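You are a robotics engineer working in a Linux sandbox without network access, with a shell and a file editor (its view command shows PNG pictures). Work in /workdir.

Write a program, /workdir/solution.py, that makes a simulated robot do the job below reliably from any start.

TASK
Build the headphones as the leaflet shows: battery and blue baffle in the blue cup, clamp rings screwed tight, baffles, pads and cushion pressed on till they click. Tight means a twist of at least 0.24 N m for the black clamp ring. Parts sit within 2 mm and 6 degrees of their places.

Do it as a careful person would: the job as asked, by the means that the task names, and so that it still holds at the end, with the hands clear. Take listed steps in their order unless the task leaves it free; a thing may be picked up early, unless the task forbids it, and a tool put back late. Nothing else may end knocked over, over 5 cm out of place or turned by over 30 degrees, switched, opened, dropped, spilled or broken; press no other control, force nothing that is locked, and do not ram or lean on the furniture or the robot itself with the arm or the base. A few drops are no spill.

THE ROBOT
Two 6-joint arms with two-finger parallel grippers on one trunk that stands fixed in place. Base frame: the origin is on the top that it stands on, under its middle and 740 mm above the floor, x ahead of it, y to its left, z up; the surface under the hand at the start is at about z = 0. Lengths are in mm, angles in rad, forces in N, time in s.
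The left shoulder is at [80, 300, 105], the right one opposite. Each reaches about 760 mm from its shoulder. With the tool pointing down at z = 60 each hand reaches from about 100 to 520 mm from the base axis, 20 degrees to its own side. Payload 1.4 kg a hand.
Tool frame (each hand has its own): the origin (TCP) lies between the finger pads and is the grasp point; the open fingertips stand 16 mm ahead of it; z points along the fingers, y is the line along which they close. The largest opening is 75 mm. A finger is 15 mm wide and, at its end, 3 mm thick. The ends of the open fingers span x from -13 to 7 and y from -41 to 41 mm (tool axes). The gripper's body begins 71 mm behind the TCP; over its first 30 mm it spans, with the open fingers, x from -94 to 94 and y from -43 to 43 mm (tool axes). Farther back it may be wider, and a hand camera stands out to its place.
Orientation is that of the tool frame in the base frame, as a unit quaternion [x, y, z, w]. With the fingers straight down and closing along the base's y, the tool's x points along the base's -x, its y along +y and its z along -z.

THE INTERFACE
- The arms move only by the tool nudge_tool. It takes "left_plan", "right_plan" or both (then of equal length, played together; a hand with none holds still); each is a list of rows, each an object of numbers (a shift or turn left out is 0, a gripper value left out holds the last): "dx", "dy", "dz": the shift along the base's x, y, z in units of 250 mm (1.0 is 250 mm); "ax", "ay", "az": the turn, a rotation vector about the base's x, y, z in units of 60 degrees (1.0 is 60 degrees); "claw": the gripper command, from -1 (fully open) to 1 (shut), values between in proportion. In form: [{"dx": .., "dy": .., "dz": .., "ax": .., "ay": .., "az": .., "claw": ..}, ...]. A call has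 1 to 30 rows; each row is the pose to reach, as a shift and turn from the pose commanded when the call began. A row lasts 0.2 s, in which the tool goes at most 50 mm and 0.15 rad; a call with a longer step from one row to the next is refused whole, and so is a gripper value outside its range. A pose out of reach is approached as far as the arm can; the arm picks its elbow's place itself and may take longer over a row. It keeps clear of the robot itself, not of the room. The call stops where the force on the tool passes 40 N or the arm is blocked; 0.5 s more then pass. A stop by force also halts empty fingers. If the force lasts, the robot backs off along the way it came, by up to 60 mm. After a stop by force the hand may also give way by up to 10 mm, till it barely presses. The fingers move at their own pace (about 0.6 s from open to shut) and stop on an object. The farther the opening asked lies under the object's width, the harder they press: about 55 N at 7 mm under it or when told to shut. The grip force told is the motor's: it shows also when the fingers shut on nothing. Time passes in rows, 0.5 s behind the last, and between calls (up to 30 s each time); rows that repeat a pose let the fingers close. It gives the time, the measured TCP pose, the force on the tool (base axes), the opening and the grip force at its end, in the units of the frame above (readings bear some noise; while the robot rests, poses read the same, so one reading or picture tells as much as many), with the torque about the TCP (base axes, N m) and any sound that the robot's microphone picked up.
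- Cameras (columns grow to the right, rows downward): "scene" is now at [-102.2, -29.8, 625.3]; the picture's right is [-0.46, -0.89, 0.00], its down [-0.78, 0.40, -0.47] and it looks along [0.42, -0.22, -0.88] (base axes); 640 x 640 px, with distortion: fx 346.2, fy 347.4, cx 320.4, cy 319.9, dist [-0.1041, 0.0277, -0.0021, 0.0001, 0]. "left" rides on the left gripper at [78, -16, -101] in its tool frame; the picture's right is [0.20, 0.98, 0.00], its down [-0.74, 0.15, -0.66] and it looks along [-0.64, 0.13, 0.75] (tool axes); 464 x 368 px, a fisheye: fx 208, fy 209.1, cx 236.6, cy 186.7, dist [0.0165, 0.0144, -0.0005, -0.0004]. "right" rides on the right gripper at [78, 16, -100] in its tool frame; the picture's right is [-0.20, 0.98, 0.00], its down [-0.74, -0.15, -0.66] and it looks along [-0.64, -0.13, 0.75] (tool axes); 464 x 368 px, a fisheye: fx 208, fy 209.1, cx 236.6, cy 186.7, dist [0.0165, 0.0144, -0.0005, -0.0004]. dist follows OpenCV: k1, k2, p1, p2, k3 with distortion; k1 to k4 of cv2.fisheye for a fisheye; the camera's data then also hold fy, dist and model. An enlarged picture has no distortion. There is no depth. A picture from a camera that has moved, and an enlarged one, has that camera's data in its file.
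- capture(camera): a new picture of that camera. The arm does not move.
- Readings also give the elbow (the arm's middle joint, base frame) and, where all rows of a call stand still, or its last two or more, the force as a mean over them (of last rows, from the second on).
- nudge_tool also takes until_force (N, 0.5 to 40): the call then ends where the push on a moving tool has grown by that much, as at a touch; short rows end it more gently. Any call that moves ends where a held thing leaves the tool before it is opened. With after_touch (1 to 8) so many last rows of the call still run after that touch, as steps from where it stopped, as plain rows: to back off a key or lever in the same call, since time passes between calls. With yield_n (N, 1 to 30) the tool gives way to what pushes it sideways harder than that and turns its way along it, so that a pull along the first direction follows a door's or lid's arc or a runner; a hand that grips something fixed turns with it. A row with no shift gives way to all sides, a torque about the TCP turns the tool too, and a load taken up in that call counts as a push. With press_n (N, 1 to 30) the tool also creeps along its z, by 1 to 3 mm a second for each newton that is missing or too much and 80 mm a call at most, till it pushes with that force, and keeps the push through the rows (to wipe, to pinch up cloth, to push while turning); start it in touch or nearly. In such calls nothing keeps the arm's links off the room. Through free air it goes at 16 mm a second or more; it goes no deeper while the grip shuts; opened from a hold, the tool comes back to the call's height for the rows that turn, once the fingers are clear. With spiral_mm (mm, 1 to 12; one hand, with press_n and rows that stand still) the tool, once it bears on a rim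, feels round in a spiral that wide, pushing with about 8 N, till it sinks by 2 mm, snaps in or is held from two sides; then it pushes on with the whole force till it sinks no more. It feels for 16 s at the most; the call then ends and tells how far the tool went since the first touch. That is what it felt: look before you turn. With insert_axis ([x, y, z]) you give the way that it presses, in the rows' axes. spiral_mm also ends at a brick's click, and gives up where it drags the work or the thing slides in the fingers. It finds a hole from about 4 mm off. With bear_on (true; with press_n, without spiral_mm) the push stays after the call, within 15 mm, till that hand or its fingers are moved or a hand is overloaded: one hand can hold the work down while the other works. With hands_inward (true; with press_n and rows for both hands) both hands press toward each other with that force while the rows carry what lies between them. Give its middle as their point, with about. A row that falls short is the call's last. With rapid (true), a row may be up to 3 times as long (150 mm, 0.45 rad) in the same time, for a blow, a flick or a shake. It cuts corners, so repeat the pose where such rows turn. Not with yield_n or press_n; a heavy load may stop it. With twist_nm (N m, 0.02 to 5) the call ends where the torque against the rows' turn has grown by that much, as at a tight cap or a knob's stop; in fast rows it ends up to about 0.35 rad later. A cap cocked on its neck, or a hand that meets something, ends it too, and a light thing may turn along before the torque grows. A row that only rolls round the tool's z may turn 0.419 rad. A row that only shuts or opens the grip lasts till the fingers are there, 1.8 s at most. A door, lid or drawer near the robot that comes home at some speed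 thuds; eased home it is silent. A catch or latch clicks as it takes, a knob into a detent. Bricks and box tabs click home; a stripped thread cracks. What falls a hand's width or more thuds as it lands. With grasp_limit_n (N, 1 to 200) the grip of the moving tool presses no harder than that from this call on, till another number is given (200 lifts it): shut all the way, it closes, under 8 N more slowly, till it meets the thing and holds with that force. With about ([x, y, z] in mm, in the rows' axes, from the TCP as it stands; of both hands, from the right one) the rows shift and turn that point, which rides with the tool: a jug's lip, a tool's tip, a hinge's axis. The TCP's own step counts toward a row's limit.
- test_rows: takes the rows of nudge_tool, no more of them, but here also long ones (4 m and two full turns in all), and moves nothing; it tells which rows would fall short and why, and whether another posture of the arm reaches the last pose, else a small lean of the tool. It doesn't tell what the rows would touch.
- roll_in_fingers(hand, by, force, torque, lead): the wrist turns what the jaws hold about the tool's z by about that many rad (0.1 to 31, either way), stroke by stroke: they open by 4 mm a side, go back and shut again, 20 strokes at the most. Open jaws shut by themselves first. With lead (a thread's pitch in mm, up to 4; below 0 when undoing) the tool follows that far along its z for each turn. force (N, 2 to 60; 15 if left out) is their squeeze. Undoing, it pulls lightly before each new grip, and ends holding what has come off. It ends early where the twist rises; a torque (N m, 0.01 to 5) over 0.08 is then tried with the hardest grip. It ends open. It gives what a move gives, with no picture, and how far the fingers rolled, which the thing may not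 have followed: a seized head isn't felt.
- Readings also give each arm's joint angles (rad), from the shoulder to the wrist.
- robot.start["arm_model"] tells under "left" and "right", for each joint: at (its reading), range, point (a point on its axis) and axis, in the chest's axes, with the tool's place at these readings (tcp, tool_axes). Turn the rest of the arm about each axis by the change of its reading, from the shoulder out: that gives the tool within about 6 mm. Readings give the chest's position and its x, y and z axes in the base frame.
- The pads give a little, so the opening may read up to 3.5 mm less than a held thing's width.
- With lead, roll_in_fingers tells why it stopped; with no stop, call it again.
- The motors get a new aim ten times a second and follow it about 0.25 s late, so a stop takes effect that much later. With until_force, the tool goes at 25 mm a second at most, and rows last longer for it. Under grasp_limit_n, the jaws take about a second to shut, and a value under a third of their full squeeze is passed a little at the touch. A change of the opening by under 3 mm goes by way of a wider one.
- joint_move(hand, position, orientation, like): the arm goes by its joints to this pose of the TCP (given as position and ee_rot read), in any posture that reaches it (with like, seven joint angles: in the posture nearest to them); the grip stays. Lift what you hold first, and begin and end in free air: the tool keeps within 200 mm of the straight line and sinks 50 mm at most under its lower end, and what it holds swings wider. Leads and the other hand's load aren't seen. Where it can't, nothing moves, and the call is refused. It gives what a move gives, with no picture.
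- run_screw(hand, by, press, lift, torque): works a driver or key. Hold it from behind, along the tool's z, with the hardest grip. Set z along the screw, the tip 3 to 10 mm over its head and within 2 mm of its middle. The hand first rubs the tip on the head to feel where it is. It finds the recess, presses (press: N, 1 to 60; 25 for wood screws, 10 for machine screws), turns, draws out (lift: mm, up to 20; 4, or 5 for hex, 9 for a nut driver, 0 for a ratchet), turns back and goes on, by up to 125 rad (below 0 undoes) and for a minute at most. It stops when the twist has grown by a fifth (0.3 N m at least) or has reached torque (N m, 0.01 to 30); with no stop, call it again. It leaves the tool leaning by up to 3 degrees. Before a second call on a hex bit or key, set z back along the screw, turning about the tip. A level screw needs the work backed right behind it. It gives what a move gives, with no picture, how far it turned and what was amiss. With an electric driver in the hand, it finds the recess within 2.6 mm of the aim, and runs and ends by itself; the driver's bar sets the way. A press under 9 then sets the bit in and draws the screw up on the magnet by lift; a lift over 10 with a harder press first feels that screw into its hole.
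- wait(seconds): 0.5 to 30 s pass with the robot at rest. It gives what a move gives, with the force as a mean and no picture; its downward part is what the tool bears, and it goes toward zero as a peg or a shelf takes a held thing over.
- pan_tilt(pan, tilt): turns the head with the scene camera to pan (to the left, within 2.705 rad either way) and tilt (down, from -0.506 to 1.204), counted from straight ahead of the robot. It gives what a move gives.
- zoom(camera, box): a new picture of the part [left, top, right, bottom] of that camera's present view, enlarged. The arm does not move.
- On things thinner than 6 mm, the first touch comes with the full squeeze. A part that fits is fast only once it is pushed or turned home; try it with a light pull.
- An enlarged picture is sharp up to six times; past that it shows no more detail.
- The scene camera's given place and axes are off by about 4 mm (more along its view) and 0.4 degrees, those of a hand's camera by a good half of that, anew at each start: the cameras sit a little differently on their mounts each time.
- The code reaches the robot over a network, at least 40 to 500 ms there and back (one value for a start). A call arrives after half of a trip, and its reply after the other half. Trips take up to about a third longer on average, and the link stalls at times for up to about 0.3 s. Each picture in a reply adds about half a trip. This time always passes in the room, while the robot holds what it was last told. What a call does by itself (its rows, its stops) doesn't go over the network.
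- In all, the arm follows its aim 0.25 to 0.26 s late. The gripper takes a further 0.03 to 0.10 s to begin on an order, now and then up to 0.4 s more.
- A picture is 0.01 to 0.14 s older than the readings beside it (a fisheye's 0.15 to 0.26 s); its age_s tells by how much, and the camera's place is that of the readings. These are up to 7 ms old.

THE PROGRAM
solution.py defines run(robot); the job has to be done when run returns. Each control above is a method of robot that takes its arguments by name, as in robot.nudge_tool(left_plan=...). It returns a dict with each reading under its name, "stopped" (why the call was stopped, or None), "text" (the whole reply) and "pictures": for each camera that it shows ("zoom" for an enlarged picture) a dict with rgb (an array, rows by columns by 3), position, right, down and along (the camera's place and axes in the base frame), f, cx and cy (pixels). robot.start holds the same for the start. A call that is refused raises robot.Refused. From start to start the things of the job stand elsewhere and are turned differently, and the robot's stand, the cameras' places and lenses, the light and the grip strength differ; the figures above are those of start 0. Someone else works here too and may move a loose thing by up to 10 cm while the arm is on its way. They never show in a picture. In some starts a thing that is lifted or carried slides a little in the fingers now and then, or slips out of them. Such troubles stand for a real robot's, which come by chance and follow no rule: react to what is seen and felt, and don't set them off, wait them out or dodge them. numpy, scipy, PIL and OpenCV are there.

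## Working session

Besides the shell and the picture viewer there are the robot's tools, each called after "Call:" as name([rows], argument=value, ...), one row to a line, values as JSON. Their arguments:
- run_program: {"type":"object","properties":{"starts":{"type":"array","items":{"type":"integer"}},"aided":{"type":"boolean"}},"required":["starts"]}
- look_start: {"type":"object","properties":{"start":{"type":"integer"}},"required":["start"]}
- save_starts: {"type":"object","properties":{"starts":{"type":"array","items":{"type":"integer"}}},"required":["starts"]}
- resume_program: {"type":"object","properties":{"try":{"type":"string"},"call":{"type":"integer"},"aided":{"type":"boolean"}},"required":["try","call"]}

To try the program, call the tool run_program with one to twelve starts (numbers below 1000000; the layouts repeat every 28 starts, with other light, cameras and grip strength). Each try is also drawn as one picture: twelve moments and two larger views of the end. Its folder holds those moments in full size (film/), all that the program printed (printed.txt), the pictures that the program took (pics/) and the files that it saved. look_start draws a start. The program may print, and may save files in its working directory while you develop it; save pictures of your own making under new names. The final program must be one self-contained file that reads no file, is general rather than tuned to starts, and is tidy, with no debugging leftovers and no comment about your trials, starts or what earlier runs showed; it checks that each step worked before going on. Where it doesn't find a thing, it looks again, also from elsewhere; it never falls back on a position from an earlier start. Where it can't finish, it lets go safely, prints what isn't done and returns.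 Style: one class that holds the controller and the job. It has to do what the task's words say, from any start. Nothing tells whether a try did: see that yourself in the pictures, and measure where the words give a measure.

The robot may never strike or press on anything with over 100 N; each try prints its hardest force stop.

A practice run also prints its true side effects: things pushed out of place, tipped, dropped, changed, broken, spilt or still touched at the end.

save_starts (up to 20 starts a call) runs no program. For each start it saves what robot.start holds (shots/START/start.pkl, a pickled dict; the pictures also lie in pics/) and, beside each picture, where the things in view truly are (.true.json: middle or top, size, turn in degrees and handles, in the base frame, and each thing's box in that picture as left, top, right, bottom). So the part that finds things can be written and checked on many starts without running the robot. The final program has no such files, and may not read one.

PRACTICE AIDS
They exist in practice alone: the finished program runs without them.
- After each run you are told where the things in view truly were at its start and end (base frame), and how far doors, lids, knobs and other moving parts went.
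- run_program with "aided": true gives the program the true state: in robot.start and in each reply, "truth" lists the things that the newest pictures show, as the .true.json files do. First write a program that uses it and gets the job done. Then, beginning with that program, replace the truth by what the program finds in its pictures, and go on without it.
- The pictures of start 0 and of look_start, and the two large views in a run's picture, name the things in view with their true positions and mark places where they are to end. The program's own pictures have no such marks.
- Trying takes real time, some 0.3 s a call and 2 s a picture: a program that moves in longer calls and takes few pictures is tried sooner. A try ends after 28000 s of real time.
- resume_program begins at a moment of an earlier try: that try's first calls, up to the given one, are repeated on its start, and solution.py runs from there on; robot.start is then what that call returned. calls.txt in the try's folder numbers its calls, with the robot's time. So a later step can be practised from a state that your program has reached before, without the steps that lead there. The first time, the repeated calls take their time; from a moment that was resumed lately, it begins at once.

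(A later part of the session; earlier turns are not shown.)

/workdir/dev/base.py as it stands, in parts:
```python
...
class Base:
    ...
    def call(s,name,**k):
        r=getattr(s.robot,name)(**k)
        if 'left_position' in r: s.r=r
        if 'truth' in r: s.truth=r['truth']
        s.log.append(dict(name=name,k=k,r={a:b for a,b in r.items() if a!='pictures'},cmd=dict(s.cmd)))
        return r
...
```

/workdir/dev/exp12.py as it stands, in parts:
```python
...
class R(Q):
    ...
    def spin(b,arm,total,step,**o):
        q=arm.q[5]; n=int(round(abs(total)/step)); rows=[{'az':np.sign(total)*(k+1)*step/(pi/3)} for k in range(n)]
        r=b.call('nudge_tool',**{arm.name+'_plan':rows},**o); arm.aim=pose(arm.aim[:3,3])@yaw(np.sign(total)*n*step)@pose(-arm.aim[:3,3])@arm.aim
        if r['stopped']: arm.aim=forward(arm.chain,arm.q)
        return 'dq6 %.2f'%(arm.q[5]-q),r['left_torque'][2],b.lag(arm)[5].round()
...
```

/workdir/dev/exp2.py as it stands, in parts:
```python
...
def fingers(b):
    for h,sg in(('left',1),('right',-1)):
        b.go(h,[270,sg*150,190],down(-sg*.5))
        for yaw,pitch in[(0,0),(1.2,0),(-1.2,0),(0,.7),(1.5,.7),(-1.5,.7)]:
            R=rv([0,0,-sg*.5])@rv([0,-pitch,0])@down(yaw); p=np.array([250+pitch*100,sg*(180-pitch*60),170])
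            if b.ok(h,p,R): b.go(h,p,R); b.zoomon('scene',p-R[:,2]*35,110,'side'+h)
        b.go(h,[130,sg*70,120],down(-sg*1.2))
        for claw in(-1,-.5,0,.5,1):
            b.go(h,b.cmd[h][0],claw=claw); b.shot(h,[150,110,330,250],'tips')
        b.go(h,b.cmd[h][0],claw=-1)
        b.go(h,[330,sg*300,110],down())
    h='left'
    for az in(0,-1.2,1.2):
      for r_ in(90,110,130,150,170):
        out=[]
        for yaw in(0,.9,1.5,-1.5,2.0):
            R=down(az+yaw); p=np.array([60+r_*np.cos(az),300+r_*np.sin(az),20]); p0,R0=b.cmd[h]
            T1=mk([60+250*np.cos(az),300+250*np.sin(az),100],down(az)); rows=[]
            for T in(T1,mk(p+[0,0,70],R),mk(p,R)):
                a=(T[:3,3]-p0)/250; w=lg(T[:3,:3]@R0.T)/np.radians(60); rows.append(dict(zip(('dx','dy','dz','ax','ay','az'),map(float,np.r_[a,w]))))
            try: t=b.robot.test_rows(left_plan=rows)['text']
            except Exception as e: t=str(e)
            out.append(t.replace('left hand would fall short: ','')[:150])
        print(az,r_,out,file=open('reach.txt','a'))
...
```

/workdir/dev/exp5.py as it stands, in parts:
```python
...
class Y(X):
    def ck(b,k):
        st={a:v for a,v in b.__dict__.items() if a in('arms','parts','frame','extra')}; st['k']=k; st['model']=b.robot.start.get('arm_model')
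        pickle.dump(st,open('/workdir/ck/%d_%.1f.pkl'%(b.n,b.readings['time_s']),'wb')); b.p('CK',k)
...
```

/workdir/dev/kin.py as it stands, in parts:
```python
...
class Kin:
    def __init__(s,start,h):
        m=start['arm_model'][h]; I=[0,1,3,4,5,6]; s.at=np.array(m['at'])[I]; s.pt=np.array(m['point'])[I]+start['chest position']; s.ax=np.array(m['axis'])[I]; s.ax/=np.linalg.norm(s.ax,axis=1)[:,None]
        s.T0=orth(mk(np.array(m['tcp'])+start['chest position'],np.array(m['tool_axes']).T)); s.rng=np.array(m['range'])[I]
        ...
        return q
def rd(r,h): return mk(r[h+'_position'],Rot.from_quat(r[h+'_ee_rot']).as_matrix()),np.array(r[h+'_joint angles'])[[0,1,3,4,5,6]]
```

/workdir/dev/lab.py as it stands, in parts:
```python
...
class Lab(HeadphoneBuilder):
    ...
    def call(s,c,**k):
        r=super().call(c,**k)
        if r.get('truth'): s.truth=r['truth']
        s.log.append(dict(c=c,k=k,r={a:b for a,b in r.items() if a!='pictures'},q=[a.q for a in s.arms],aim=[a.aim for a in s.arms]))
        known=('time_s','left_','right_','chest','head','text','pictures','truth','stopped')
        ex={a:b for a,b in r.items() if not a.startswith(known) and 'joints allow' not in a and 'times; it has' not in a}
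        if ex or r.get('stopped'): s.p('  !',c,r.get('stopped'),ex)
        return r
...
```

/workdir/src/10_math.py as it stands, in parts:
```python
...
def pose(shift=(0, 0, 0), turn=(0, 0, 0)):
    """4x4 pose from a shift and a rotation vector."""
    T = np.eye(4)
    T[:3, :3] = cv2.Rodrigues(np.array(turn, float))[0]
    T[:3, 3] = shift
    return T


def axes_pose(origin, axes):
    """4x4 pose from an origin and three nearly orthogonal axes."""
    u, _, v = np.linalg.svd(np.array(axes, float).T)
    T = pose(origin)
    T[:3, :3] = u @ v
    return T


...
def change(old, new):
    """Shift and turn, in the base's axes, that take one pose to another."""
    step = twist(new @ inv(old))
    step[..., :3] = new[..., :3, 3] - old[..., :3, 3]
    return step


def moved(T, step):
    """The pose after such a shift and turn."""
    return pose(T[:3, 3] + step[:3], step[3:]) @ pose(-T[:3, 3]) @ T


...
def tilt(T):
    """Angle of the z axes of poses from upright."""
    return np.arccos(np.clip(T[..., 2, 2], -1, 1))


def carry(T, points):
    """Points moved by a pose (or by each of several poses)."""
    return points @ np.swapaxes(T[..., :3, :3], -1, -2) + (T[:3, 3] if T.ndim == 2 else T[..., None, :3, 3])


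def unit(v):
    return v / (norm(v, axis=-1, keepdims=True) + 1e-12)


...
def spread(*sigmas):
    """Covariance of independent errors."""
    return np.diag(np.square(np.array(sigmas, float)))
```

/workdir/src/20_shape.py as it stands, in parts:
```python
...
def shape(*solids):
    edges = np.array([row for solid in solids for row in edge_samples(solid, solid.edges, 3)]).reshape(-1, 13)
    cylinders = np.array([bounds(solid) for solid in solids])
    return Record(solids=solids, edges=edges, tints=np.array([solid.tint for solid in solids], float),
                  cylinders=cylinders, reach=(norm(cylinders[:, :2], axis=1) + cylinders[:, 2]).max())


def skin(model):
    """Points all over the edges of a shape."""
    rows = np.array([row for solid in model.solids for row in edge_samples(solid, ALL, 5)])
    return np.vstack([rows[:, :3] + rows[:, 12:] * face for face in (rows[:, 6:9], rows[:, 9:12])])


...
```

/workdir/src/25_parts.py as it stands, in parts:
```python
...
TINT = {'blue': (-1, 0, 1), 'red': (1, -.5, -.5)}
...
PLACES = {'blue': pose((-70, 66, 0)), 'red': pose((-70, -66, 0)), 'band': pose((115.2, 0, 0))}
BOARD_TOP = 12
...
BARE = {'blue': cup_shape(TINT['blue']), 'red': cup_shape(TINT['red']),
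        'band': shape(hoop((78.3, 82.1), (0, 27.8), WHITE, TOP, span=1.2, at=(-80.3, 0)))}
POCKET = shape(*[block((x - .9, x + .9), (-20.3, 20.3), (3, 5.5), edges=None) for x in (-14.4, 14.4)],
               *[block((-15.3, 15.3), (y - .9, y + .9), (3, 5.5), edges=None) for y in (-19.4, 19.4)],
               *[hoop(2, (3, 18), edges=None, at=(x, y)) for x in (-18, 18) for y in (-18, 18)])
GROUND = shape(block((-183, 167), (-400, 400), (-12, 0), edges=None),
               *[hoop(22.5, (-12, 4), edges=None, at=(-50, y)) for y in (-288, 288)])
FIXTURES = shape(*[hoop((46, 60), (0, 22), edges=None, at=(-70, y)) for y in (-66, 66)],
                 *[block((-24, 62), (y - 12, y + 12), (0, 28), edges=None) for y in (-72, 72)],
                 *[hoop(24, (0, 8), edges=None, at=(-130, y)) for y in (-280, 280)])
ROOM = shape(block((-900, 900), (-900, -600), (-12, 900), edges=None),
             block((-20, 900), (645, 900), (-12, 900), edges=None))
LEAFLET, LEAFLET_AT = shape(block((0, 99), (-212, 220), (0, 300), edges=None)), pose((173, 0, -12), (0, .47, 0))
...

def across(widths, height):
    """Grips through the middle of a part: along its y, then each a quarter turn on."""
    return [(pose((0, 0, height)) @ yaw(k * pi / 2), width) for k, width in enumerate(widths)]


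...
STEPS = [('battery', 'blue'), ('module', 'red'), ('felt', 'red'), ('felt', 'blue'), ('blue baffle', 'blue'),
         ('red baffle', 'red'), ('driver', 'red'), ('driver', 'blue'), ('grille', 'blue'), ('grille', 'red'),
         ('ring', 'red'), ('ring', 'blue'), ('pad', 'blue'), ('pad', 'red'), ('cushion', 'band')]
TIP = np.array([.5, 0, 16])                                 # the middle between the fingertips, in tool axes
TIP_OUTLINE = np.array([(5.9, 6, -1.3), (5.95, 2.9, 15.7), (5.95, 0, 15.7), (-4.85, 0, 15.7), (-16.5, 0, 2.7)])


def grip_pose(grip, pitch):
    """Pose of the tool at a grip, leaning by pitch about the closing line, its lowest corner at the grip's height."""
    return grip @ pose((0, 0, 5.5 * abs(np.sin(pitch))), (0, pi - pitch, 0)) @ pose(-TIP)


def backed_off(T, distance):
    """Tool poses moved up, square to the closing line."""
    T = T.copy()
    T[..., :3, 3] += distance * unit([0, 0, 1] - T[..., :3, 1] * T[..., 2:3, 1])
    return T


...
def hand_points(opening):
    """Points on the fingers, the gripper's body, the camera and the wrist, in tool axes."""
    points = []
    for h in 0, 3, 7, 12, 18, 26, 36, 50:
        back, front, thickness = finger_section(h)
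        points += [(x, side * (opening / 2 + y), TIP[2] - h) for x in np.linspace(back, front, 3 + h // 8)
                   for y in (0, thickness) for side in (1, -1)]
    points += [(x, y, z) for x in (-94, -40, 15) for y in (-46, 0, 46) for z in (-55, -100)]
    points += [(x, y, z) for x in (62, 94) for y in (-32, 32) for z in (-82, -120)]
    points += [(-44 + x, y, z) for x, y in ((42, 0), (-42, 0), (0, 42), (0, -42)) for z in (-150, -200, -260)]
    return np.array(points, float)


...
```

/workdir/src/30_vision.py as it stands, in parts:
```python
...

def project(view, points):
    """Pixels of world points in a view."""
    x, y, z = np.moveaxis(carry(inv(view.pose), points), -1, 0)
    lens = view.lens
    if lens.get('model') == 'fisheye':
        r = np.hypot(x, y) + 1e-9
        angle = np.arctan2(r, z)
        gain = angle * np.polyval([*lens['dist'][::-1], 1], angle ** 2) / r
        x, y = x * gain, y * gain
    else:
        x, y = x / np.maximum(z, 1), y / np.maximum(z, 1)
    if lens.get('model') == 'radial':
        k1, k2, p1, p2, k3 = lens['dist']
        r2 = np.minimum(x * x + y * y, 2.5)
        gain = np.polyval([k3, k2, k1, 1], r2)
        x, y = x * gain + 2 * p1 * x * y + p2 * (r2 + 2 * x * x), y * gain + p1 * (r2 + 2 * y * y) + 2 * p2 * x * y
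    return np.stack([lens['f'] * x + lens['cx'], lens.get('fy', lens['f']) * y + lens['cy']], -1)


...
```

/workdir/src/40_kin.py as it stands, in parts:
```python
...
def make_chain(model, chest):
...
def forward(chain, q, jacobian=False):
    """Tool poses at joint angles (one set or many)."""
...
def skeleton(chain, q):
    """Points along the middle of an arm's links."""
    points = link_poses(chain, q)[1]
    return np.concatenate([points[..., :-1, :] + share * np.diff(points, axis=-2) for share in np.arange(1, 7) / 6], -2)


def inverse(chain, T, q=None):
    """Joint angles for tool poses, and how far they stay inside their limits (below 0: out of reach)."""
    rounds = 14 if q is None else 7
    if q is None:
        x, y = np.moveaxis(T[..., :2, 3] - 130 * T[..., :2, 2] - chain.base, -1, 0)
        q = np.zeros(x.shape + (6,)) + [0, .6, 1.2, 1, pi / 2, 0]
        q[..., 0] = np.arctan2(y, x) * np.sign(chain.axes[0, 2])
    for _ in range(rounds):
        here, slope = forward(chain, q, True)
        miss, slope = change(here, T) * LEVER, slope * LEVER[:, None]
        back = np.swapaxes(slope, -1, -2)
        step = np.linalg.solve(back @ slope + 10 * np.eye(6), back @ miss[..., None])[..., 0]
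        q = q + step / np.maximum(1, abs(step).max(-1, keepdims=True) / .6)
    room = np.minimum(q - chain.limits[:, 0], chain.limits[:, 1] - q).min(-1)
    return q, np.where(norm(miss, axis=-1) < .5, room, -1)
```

```bash
cd /workdir; sed -i 's/for y in (-46, 0, 46) for z in (-55, -100)\]/for y in (-70, 0, 70) for z in (-60, -100)]/' src/25_parts.py
python3 - <<'E'
p='src/20_shape.py'; s=open(p).read()
s=s.replace('''    return np.vstack([rows[:, :3] + rows[:, 12:] * face for face in (rows[:, 6:9], rows[:, 9:12])])
''','''    return np.unique(np.vstack([rows[:, :3] + rows[:, 12:] * face for face in (rows[:, 6:9], rows[:, 9:12])]), axis=0)
''')
open(p,'w').write(s)
E
cat > src/50_arm.py <<'E'
# ---------------------------------------------------------------- the controller and the job

Setback = RuntimeError                                      # a step didn't work; it is tried anew from a fresh look

# An arm's error is: joint offsets (6), a shift of its base (3), and a local rest at the tool (6).
ARM_SIGMAS = [.015] * 3 + [.05] * 3 + [5, 5, 3] + [.7] * 3 + [.003] * 3


class HeadphoneBuilder:
    def __init__(self, robot):
        self.robot = robot
        self.readings = robot.start
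        self.error = np.zeros(33)           # of both arms, then the frame's shift and turn between its blocks
        self.doubt = np.zeros((33, 33))     # the covariance of these
        self.arms = [self.make_arm('left', 1, slice(0, 15)), self.make_arm('right', -1, slice(15, 30))]
        self.read(robot.start)
        self.board = None                   # where the frame's middle was first seen
        self.loose = []                     # the parts found that aren't built in yet
        self.built = {place: [] for place in PLACES}
        self.models = dict(BARE)            # the shape of each place with what it holds
        self.steps = list(STEPS)            # what is left to do
        self.clicked = False
        self.shunned = []                   # (arm, tool pose) that didn't work in this step

    def make_arm(self, name, side, span):
        start = self.robot.start
        chain = make_chain(start['arm_model'][name], np.array(start['chest position']))
        lens = start['pictures'][name]
        tie = np.eye(15)                    # the base shift makes up for most of what the offsets do to the tool
        tie[6:9, :6] = -forward(chain, chain.at, True)[1][:3]
        self.doubt[span, span] = tie @ spread(*ARM_SIGMAS) @ tie.T
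        return Record(name=name, side=side, span=span, chain=chain, lens=lens, aim=None, adrift=True, q=None,
                      mount=inv(self.read_pose(name)) @ camera_pose(lens), lead=np.zeros(6), opening=75.,
                      part=None, held=None, calibrated=False)

    # ------------------------------------------------------------ readings

    def read_pose(self, name):
        turn = Rotation.from_quat(self.readings[name + '_ee_rot']).as_rotvec()
        return pose(self.readings[name + '_position'], turn)

    def read(self, reply):
        """Takes in a reply.  The tool's position is told more finely than the joints, so it refines them."""
        self.readings = reply
        for arm in self.arms:
            q = np.array(reply[arm.name + '_joint angles'])[JOINTS]
            here, slope = forward(arm.chain, q, True)
            arm.q = q + np.linalg.pinv(slope[:3]) @ (reply[arm.name + '_position'] - here[:3, 3])
            arm.opening = reply[arm.name + '_grip_width']

    def call(self, control, **arguments):
        reply = getattr(self.robot, control)(**arguments)
        if 'left_position' in reply:
            self.read(reply)
        heard = str(reply.get('heard'))
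        if 'snap' in heard or 'pop' in heard:
            self.clicked = heard.rfind('snap') > heard.rfind('pop')
        return reply

    def tool(self, arm, q=None, error=None):
        """True pose of the tool at joint readings."""
        q, error = arm.q if q is None else q, (self.error if error is None else error)[arm.span]
        return pose(error[6:9]) @ forward(arm.chain, q + error[:6]) @ pose(error[9:12], error[12:])

    def joints(self, arm, T, near=None):
        """Joint readings at which the tool truly has the poses T, and the room left to the joints' limits."""
        error = self.error[arm.span]
        T = pose(-error[6:9]) @ T @ inv(pose(error[9:12], error[12:]))
        q, room = inverse(arm.chain, T, None if near is None else near + error[:6])
        q = q - error[:6]
        return q, np.minimum(room, np.minimum(q - arm.chain.limits[:, 0], arm.chain.limits[:, 1] - q).min(-1))

    def place_pose(self, place, error=None):
        x, y, angle = (self.error if error is None else error)[30:]
        return self.board @ pose((x, y, 0), (0, 0, angle)) @ PLACES[place]

    # ------------------------------------------------------------ motion

    def rows(self, arm, poses):
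        steps = change(arm.aim, poses) / ([250] * 3 + [pi / 3] * 3)
        return [dict(zip(('dx', 'dy', 'dz', 'ax', 'ay', 'az'), step.tolist())) for step in steps]

    def anchor(self, arm):
        """Makes the commanded pose known again, where the arm is; only in free air."""
        T = forward(arm.chain, arm.q)
        self.call('joint_move', hand=arm.name, position=T[:3, 3].tolist(),
                  orientation=Rotation.from_matrix(T[:3, :3]).as_quat().tolist())
        arm.aim, arm.adrift = T, False

    def command(self, arm, commands, opening=None, **options):
        """Plays joint commands, one to a row.  Tells whether a twist ended them; any other stop is a setback."""
        poses = []
        for T in forward(arm.chain, np.clip(commands, *(arm.chain.limits + [.004, -.004]).T)):
            last = poses[-1] if poses else arm.aim
            step = change(last, T)
            count = int(max(norm(step[:3]) / 48, norm(step[3:]) / .145)) + 1
            poses += [moved(last, step * (k + 1) / count) for k in range(count)]
        while poses:
            turned = norm(change(arm.aim, np.array(poses[:30]))[:, 3:], axis=1)
            count = int(np.cumprod(turned < 2.9).sum())
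            rows = self.rows(arm, np.array(poses[:count]))
            if opening is not None:
                rows[0]['claw'] = claw(opening)
            reply = self.call('nudge_tool', **{arm.name + '_plan': rows}, **options)
            arm.aim, poses = poses[count - 1], poses[count:]
            if reply['stopped'] or any('out of reach' in key for key in reply):
                arm.aim = forward(arm.chain, arm.q)
                if 'torque grew' in str(reply['stopped']):
                    return True
                arm.adrift = True
                raise Setback(f'the {arm.name} arm stopped short: {reply["stopped"] or "out of reach"}')
        return False

    def follow(self, arm, path, opening=None, push=0., **options):
        """Takes the joints along a path, each led by as much as friction holds it back and as much as it yields
        while the tool presses down with push N."""
        commands, last = [], arm.q
        for q, yielding in zip(path, forward(arm.chain, path, True)[1][:, 2] / STIFFNESS):
            arm.lead = np.clip(arm.lead + (q - last) / .0008, -1, 1)
            commands.append(q + arm.lead * SLACK * .7 - push * yielding)
            last = q
        return self.command(arm, np.array(commands), opening, **options)

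    def trace(self, arm, poses):
        """Joint path from here through tool poses."""
        path = [arm.q]
        for T in poses:
            path.append(self.joints(arm, T, path[-1])[0])
        return np.array(path[1:])

    def glide(self, arm, T, speed, opening=None):
        """Moves straight, at speed mm a row and slower at the end."""
        start = self.tool(arm)
        step = change(start, T)
        count = int(norm(step * LEVER) / speed * 1.5) + 1
        shares = np.sin(np.arange(1, count + 1) / count * pi / 2)
        self.follow(arm, self.trace(arm, [moved(start, step * share) for share in shares]), opening)

    def settle(self, arm, T, tolerance=1.):
        """Creeps on to a tool pose if the fingertips aren't within tolerance of their place."""
        for _ in range(2):
            if norm((carry(self.tool(arm), TIP) - carry(T, TIP)) * [1, 1, .6]) > tolerance:
                self.follow(arm, self.trace(arm, [T, T]))

    def relax(self, arm):
        """Stops pressing."""
        arm.lead = np.zeros(6)
        self.command(arm, np.array([arm.q] * 2))

    def wiggle(self, arm, T, top, bottom, radius):
        """Sinks from top to bottom mm over a tool pose while the soft wrist circles ever wider."""
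        path = self.trace(arm, [pose((0, 0, z)) @ T for z in np.linspace(top, bottom, 30)])
        levers = norm(forward(arm.chain, path[0], True)[1][:2, 3:5], axis=0)
        angles, radii = np.arange(29) * 2 * pi / 5, np.linspace(.5, radius, 29)[:, None]
        arm.lead = np.clip((path[-1] - path[0]) / .002, -1, 1) * [1, 1, 1, 0, 0, 1]
        path[:-1, 3:5] += np.c_[np.cos(angles), np.sin(angles)] * (radii / levers + SLACK[3:5] * .75)
        self.command(arm, path + arm.lead * SLACK * .7)

    def jaws(self, arm, opening, force=200):
        """Moves the fingers alone."""
        self.call('nudge_tool', **{arm.name + '_plan': [{'claw': claw(opening)}]}, grasp_limit_n=force)

E
cat > src/60_plan.py <<'E'
    # ------------------------------------------------------------ planning

    def obstacles(self, but=None):
        """Shapes and poses of everything that stands on the board or the table."""
        things = [(FIXTURES, self.board)] + [(self.models[place], self.place_pose(place)) for place in PLACES]
        things += [(POCKET, self.place_pose(place)) for place in TINT]
        return things + [(part.kind.model, part.pose) for part in self.loose if part is not but]

    def clearance(self, points, but=None):
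        """Least distances of sets of points from the table and the board, and from the things on them."""
        ground = np.minimum(points[..., 2], distances(GROUND, carry(inv(self.board), points))[0]).min(-1)
        gaps = np.full(points.shape[:-1], 20.)
        low = points[..., 2] < 100
        for model, T in self.obstacles(but):
            local = carry(inv(T), points[low])
            near = norm(local[:, :2], axis=1) < model.reach + 20
            gap = np.full(len(local), 20.)
            gap[near] = distances(model, local[near]).min(0)
            gaps[low] = np.minimum(gaps[low], gap)
        return ground, gaps.min(-1)

    def lack(self, points, but=None, margin=12):
        """How much higher points would have to be to pass over everything."""
        posts = [np.c_[carry(T, model.cylinders[:, [0, 1, 3]]), model.cylinders[:, 2]]
                 + [0, 0, model.reach * np.sin(tilt(T)), 0] for model, T in self.obstacles(but)]
        posts, points = np.vstack(posts), points[points[..., 2] < 110]
        over = norm(points[:, None, :2] - posts[:, :2], axis=-1) < posts[:, 3] + margin
        return np.max(np.maximum((over * posts[:, 2]).max(1), BOARD_TOP + 4) + margin - points[:, 2], initial=-99)

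    def leeway(self, arm, q):
        """Least distance of an arm at joint angles from the leaflet and the sides of the room."""
        hand, links = carry(self.tool(arm, q), hand_points(75)), skeleton(arm.chain, q)
        return np.min([distances(model, carry(inv(T), points)).min(0).min(-1) - girth
                       for model, T in ((ROOM, self.board), (LEAFLET, self.board @ LEAFLET_AT))
                       for points, girth in ((hand, 0), (links, 45))], 0)

    def strain(self, arm, poses, rise, opening, but=None, snug=False):
        """How awkward tool poses are to take, coming from rise mm higher.  From HOPELESS on, they won't do."""
        q, room = self.joints(arm, poses)
        room = np.minimum(room, self.joints(arm, pose((0, 0, rise)) @ poses, q)[1])
        cost = np.full(len(poses), np.inf)
        ok = room > .04
        if ok.any():
            poses, q, room = poses[ok], q[ok], room[ok]
            points = carry(poses, hand_points(opening))
            ground, gap = self.clearance(points, but)
            near = norm(points[..., :2] - arm.chain.base, axis=-1).min(-1)
            out = norm(poses[:, :2, 3] - arm.chain.base, axis=-1)
            hits = np.max([.5 - ground, (.2 if snug else 1.2) - gap, 45 - near, 12 - self.leeway(arm, q)], 0)
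            terms = [(6 - gap) / (4 if snug else 2), (130 - near) / 30, (.25 - room) / .15, (out - 380) / 80,
                     tilt(poses @ pose(turn=(pi, 0, 0))) / .4, abs(q[:, 5]) / 2.5]
            terms += [3 - norm(change(T, poses) * LEVER, axis=1) / 25 for other, T in self.shunned if other is arm]
            cost[ok] = np.square(np.maximum(terms, 0)).sum(0) + (hits > 0) * (HOPELESS + 10 * hits)
        return cost

    def options(self, kind, start, goal, but, arms=None):
        """Ways to pick a part up at start and set it down at goal, best first."""
        turns, found = symmetries(kind), []
        for arm in arms or self.arms:
            for grip, width in kind.grips:
                if max(tilt(start @ grip), tilt(goal @ grip)) > 1.1:
                    continue
                holds = np.array([turn @ grip_pose(grip, pitch) for pitch in PITCHES for turn in turns])
                picks = self.strain(arm, start @ holds, 35, width + 10, but).reshape(len(PITCHES), -1)
                if picks.min() < HOPELESS:
                    places = self.strain(arm, goal @ holds, kind.entry + 20, width + 3, but, True)
                    costs = (picks + places.reshape(len(PITCHES), -1).min(1, keepdims=True)).ravel()
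                    found += [Record(arm=arm, hold=hold, width=width, cost=cost, pose=start @ hold)
                              for hold, cost in zip(holds, costs) if cost < HOPELESS]
        return sorted(found, key=lambda option: option.cost)

    def rest(self, kind, T):
        """A pose raised or lowered until the part lies on the board or the table."""
        points = carry(T, kind.skin)
        over = distances(GROUND, carry(inv(self.board), points) * [1, 1, 0] - [0, 0, 6]) < 0
        ground = (over * (BOARD_TOP + GROUND.cylinders[:, 3:])).max(0)
        return pose((0, 0, (ground - points[:, 2]).max())) @ T

    def free_spots(self, part):
        """Points of the board with room for a part and the fingers round it, the nearest to the part first."""
        spots = carry(self.board, np.array([(x, y, 0) for x in range(-120, 120, 20) for y in range(-340, 341, 20)]))
        room = np.min([(norm(spots[:, None, :2] - carry(T, model.cylinders[:, [0, 1, 3]])[:, :2], axis=-1)
                        - model.cylinders[:, 2]).min(1) for model, T in self.obstacles(part)], 0)
        spots = spots[room > min(part.kind.radius + 22, np.sort(room)[-12])]
        return spots[norm(spots - part.pose[:3, 3], axis=1).argsort()]

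    def stopover(self, part, goal):
        """A pose on the board to which one grip can bring a part and from which another can take it to its goal.
        A part on its side is first brought to its next lean."""
        kind, found = part.kind, []
        lean = kind.leans[int(tilt(part.pose) > 1.15 and len(kind.leans) > 1)]
        spots = self.free_spots(part)
        spots = spots[np.linspace(0, len(spots) - 1, 14).astype(int)]
        for spot in spots:
            for angle in np.arange(8) * pi / 4 if kind.symmetry < 24 else [0]:
                T = self.rest(kind, pose(spot) @ yaw(angle) @ pose(turn=(0, lean, 0)) @ pose(-kind.middle))
                first = self.options(kind, part.pose, pose((0, 0, 1.5)) @ T, part)
                second = first and self.options(kind, T, goal, part)
                if second:
                    found.append((first[0].cost + second[0].cost + norm(spot - part.pose[:3, 3]) / 300, T))
        if not found:
            raise Setback(f'no way to bring the {part.name} to its place')
        return min(found, key=lambda entry: entry[0])[1]

    def route(self, arm, goal, pull):
        """Joint path up, across over everything and down to the joint angles goal.  Its middle is drawn toward the
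        arm's base by pull mm."""
        ends = np.array([arm.q, goal])
        body = hand_points(max(arm.opening, 40))
        if arm.part:
            body = np.vstack([body, carry(arm.held, arm.part.kind.skin[::len(arm.part.kind.skin) // 80])])
        tips = self.tool(arm, ends)
        tops, raised_tips = ends, tips.copy()
        for _ in range(2):
            between = self.tool(arm, np.linspace(*tops, 20))
            length = norm(change(between[:-1], between[1:]) * LEVER * [1, 1, 1, 2, 2, 2], axis=1).sum()
            shares = np.linspace(0, 1, int((length + abs(pull)) / 28) + 2)
            shares = (shares + (1 - np.cos(shares * pi)) / 2)[:, None] / 2
            across = tops[0] + shares * (tops[1] - tops[0])
            level = self.tool(arm, across)
            level[:, :2, 3] -= pull * np.sin(shares * pi) * unit(level[:, :2, 3] - arm.chain.base)
            level[:, 2, 3] = tips[:, 2, 3].min()
            height = level[0, 2, 3] + self.lack(carry(level, body), arm.part)
            raised_tips[:, 2, 3] = np.maximum(tips[:, 2, 3], height)
            level[:, 2, 3] = raised_tips[0, 2, 3] + shares[:, 0] * np.diff(raised_tips[:, 2, 3])
            across = np.clip(self.joints(arm, level, across)[0], *(arm.chain.limits + [.02, -.02]).T)
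            tops = across[[0, -1]]
        up, down = (np.linspace(a, b, 2 + int(rise / 20))[1:] for a, b, rise in
                    zip((arm.q, tops[1]), (tops[0], goal), (raised_tips - tips)[:, 2, 3]))
        return np.vstack([up, across[1:], down])

    def plan(self, arm, T, then=None):
        """A joint path to a tool pose (from which the pose then is in reach), or None if there is no clear one."""
        goal, room = self.joints(arm, T)
        last = [goal] if then is None else [goal, self.joints(arm, then, goal)[0]]
        for pull in (0, 80, -80, 160) if room > 0 else ():
            path = self.route(arm, goal, pull)
            leeway = self.leeway(arm, path)
            if leeway.min() < min(25, leeway[0] - 3, leeway[-1] - 3):
                continue
            probes = np.vstack([path[:-1:len(path) // 12 + 1], last])
            text = self.call('test_rows', **{arm.name + '_plan': self.rows(arm, forward(arm.chain, probes))})['text']
            if 'fall short' not in text:
                return path
            if 'no clear posture' in text:
                break
        self.shunned.append((arm, T if then is None else then))
        return None

    def travel(self, choices, opening=None):
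        """Goes over the first of some choices (of an arm and a pose for it) to which there is a way, as far above it
        as that choice's rise, and returns it."""
        failed = []
        for choice in choices:
            arm = choice.arm
            if any(arm is other.arm and norm(change(other.pose, choice.pose) * LEVER) < 48 for other in failed):
                continue
            self.make_way(arm)
            path = self.plan(arm, backed_off(choice.pose, choice.rise), choice.pose)
            if path is not None:
                self.follow(arm, path, opening)
                return choice
            failed.append(choice)
            if len(failed) > 20:
                break
        raise Setback('no way for the arm to get there')

    def ranked(self, arm, poses, costs, rise=0):
        return [Record(arm=arm, pose=poses[k], cost=costs[k], rise=rise) for k in costs.argsort() if costs[k] < np.inf]

    def park(self, arm):
        """Draws an arm back to its side, as far as the room allows."""
        out = np.clip(arm.side * self.board[1, 3] + 170, 0, 230)
        at = arm.chain.base + [np.sqrt(230 ** 2 - out ** 2), arm.side * out]
        T = pose((*at, 110), (0, 0, arm.side * np.arcsin(out / 230))) @ grip_pose(np.eye(4), 0)
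        if norm(change(self.tool(arm), T)[:3]) > 30:
            path = self.plan(arm, T)
            if path is None:
                raise Setback(f'no way back for the {arm.name} arm')
            self.follow(arm, path, None if arm.part else 75)

    def make_way(self, arm):
        for other in self.arms:
            if other is not arm:
                self.park(other)

    def hover(self, arms, point, distances=(65,), roll=0., goal=None):
        """Brings a hand to where its camera sees a point well, its wrist rolled by about roll.  Of several arms,
        one near the goal is preferred."""
        poses = np.array([pose(point) @ yaw(k * pi / 8) @ grip_pose(np.eye(4), pitch) @ pose((0, 0, -distance))
                          for distance in distances for pitch in (0, .2, -.25, -.5, -.75) for k in range(16)])
        choices = []
        for arm in arms:
            costs = self.strain(arm, pose((0, 0, -20)) @ poses, 20, 75) + norm(poses[:, :3, 3] - point, axis=1) / 40
            costs += np.square((self.joints(arm, poses)[0][:, 5] - roll) / (.4 if roll else 2))
            costs += 0 if goal is None else norm(goal[:2, 3] - arm.chain.base) / 120
            choices += self.ranked(arm, poses, np.where(costs < HOPELESS, costs, np.inf))
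        return self.travel(sorted(choices, key=lambda choice: choice.cost), 75).arm

E
python3 - <<'E'
p='/workdir/src/25_parts.py'; s=open(p).read()
s=s.replace("def across(widths","""def symmetries(kind):
    return np.array([yaw(2 * pi * k / kind.symmetry) for k in range(kind.symmetry)])


def across(widths""")
s=s.replace("TIP_OUTLINE = ","PITCHES = 0, -.2, .2, -.4, .4, -.6, .6, -.8, .8              # how the tool may lean about the closing line\nHOPELESS = 100\nTIP_OUTLINE = ")
s=s.replace("def grip_pose(","""def claw(opening):
    return float(1 - np.clip(opening, 0, 75) / 37.5)


def grip_pose(""")
open(p,'w').write(s)
p='/workdir/src/30_vision.py'; s=open(p).read()
s=s.replace("def project(view","""def camera_pose(lens):
    return axes_pose(lens['position'], [lens[axis] for axis in ('right', 'down', 'along')])


def project(view""")
open(p,'w').write(s)
E
cat > /tmp/t.py <<'E'
import sys; sys.path.insert(0,'/workdir/dev')
from core import *
print(grip_pose(np.eye(4),-.5)[:3]); print(grip_pose(np.eye(4),0)[:3])
E
python3 /tmp/t.py
```

```text
[[-0.88  0.   -0.48  8.11]
 [ 0.    1.    0.    0.  ]
 [ 0.48  0.   -0.88 16.44]]
[[-1.   0.   0.   0.5]
 [ 0.   1.   0.   0. ]
 [-0.   0.  -1.  16. ]]
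```

```bash
cd /workdir && ls -la . src dev old old/src1 && wc -l src/*.py
```

```text
.:
total 52
drwxr-xr-x 10 agent agent 4096 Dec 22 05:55 .
drwxr-xr-x 22 root  root  4096 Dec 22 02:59 ..
drwxr-xr-x  2 agent agent 4096 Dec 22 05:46 ck
drwxr-xr-x  3 agent agent 4096 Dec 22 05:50 dev
drwxr-xr-x  4 agent agent 4096 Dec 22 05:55 old
drwxr-xr-x  2 agent agent 4096 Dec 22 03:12 pics
drwxr-xr-x 36 agent agent 4096 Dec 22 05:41 runs
drwxr-xr-x 30 agent agent 4096 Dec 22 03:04 shots
-rw-r--r--  1 agent agent   68 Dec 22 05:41 solution.py
drwxr-xr-x  2 agent agent 4096 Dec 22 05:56 src
drwxr-xr-x  3 agent agent 4096 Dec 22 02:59 start0

dev:
total 64284
drwxr-xr-x  3 agent agent     4096 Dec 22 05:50 .
drwxr-xr-x 10 agent agent     4096 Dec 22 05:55 ..
drwxr-xr-x  2 agent agent     4096 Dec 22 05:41 __pycache__
-rw-r--r--  1 agent agent  9103595 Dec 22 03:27 baffle.pkl
-rw-r--r--  1 agent agent     3071 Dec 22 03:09 base.py
-rw-r--r--  1 agent agent     6909 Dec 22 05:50 core.py
-rw-r--r--  1 agent agent 16916301 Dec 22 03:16 cups.pkl
-rw-r--r--  1 agent agent  9103594 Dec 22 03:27 driver.pkl
-rw-r--r--  1 agent agent     1999 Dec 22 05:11 exp10.py
-rw-r--r--  1 agent agent     1163 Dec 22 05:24 exp11.py
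-rw-r--r--  1 agent agent     1752 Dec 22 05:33 exp12.py
-rw-r--r--  1 agent agent     2061 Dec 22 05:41 exp13.py
-rw-r--r--  1 agent agent     5525 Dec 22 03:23 exp2.py
-rw-r--r--  1 agent agent     1878 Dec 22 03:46 exp3.py
-rw-r--r--  1 agent agent     6920 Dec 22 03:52 exp4.py
-rw-r--r--  1 agent agent     5634 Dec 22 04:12 exp5.py
-rw-r--r--  1 agent agent     2325 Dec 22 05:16 exp6.py
-rw-r--r--  1 agent agent     1022 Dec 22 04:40 exp7.py
-rw-r--r--  1 agent agent     1252 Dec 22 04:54 exp8.py
-rw-r--r--  1 agent agent     1556 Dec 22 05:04 exp9.py
-rw-r--r--  1 agent agent  3251166 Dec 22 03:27 felt.pkl
-rw-r--r--  1 agent agent    10663 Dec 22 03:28 geo.py
-rw-r--r--  1 agent agent      288 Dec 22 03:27 geo_parts.py
-rw-r--r--  1 agent agent  9103222 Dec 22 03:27 grille.pkl
-rw-r--r--  1 agent agent     1066 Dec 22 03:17 kin.py
-rw-r--r--  1 agent agent     2498 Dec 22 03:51 lab.py
-rwxr-xr-x  1 agent agent      172 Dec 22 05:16 lg
-rw-r--r--  1 agent agent      566 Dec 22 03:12 mont.py
-rw-r--r--  1 agent agent  9103816 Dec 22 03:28 pad.pkl
-rw-r--r--  1 agent agent      623 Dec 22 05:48 ref.py
-rw-r--r--  1 agent agent  9103786 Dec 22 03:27 ring.pkl
-rw-r--r--  1 agent agent      568 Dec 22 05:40 truths.py
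-rw-r--r--  1 agent agent      417 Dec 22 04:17 vm.py

old:
total 16
drwxr-xr-x  4 agent agent 4096 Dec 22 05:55 .
drwxr-xr-x 10 agent agent 4096 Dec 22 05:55 ..
drwxr-xr-x  3 agent agent 4096 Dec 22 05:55 dev1
drwxr-xr-x  2 agent agent 4096 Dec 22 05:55 src1

old/src1:
total 52
drwxr-xr-x 2 agent agent  4096 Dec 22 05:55 .
drwxr-xr-x 4 agent agent  4096 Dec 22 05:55 ..
-rw-r--r-- 1 agent agent  2329 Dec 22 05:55 10_math.py
-rw-r--r-- 1 agent agent  3330 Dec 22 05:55 20_shape.py
-rw-r--r-- 1 agent agent  6873 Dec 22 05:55 25_parts.py
-rw-r--r-- 1 agent agent  7048 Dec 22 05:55 30_vision.py
-rw-r--r-- 1 agent agent  2501 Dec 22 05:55 40_kin.py
-rw-r--r-- 1 agent agent 11481 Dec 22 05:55 50_arm.py
-rw-r--r-- 1 agent agent  3532 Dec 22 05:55 60_plan.py

src:
total 68
drwxr-xr-x  2 agent agent  4096 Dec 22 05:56 .
drwxr-xr-x 10 agent agent  4096 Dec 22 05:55 ..
-rw-r--r--  1 agent agent  2329 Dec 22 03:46 10_math.py
-rw-r--r--  1 agent agent  4194 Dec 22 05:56 20_shape.py
-rw-r--r--  1 agent agent  8761 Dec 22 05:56 25_parts.py
-rw-r--r--  1 agent agent  7165 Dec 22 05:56 30_vision.py
-rw-r--r--  1 agent agent  2903 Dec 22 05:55 40_kin.py
-rw-r--r--  1 agent agent  8602 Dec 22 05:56 50_arm.py
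-rw-r--r--  1 agent agent 11890 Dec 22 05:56 60_plan.py
   82 src/10_math.py
   85 src/20_shape.py
  155 src/25_parts.py
  139 src/30_vision.py
   58 src/40_kin.py
  162 src/50_arm.py
  199 src/60_plan.py
  880 total
```

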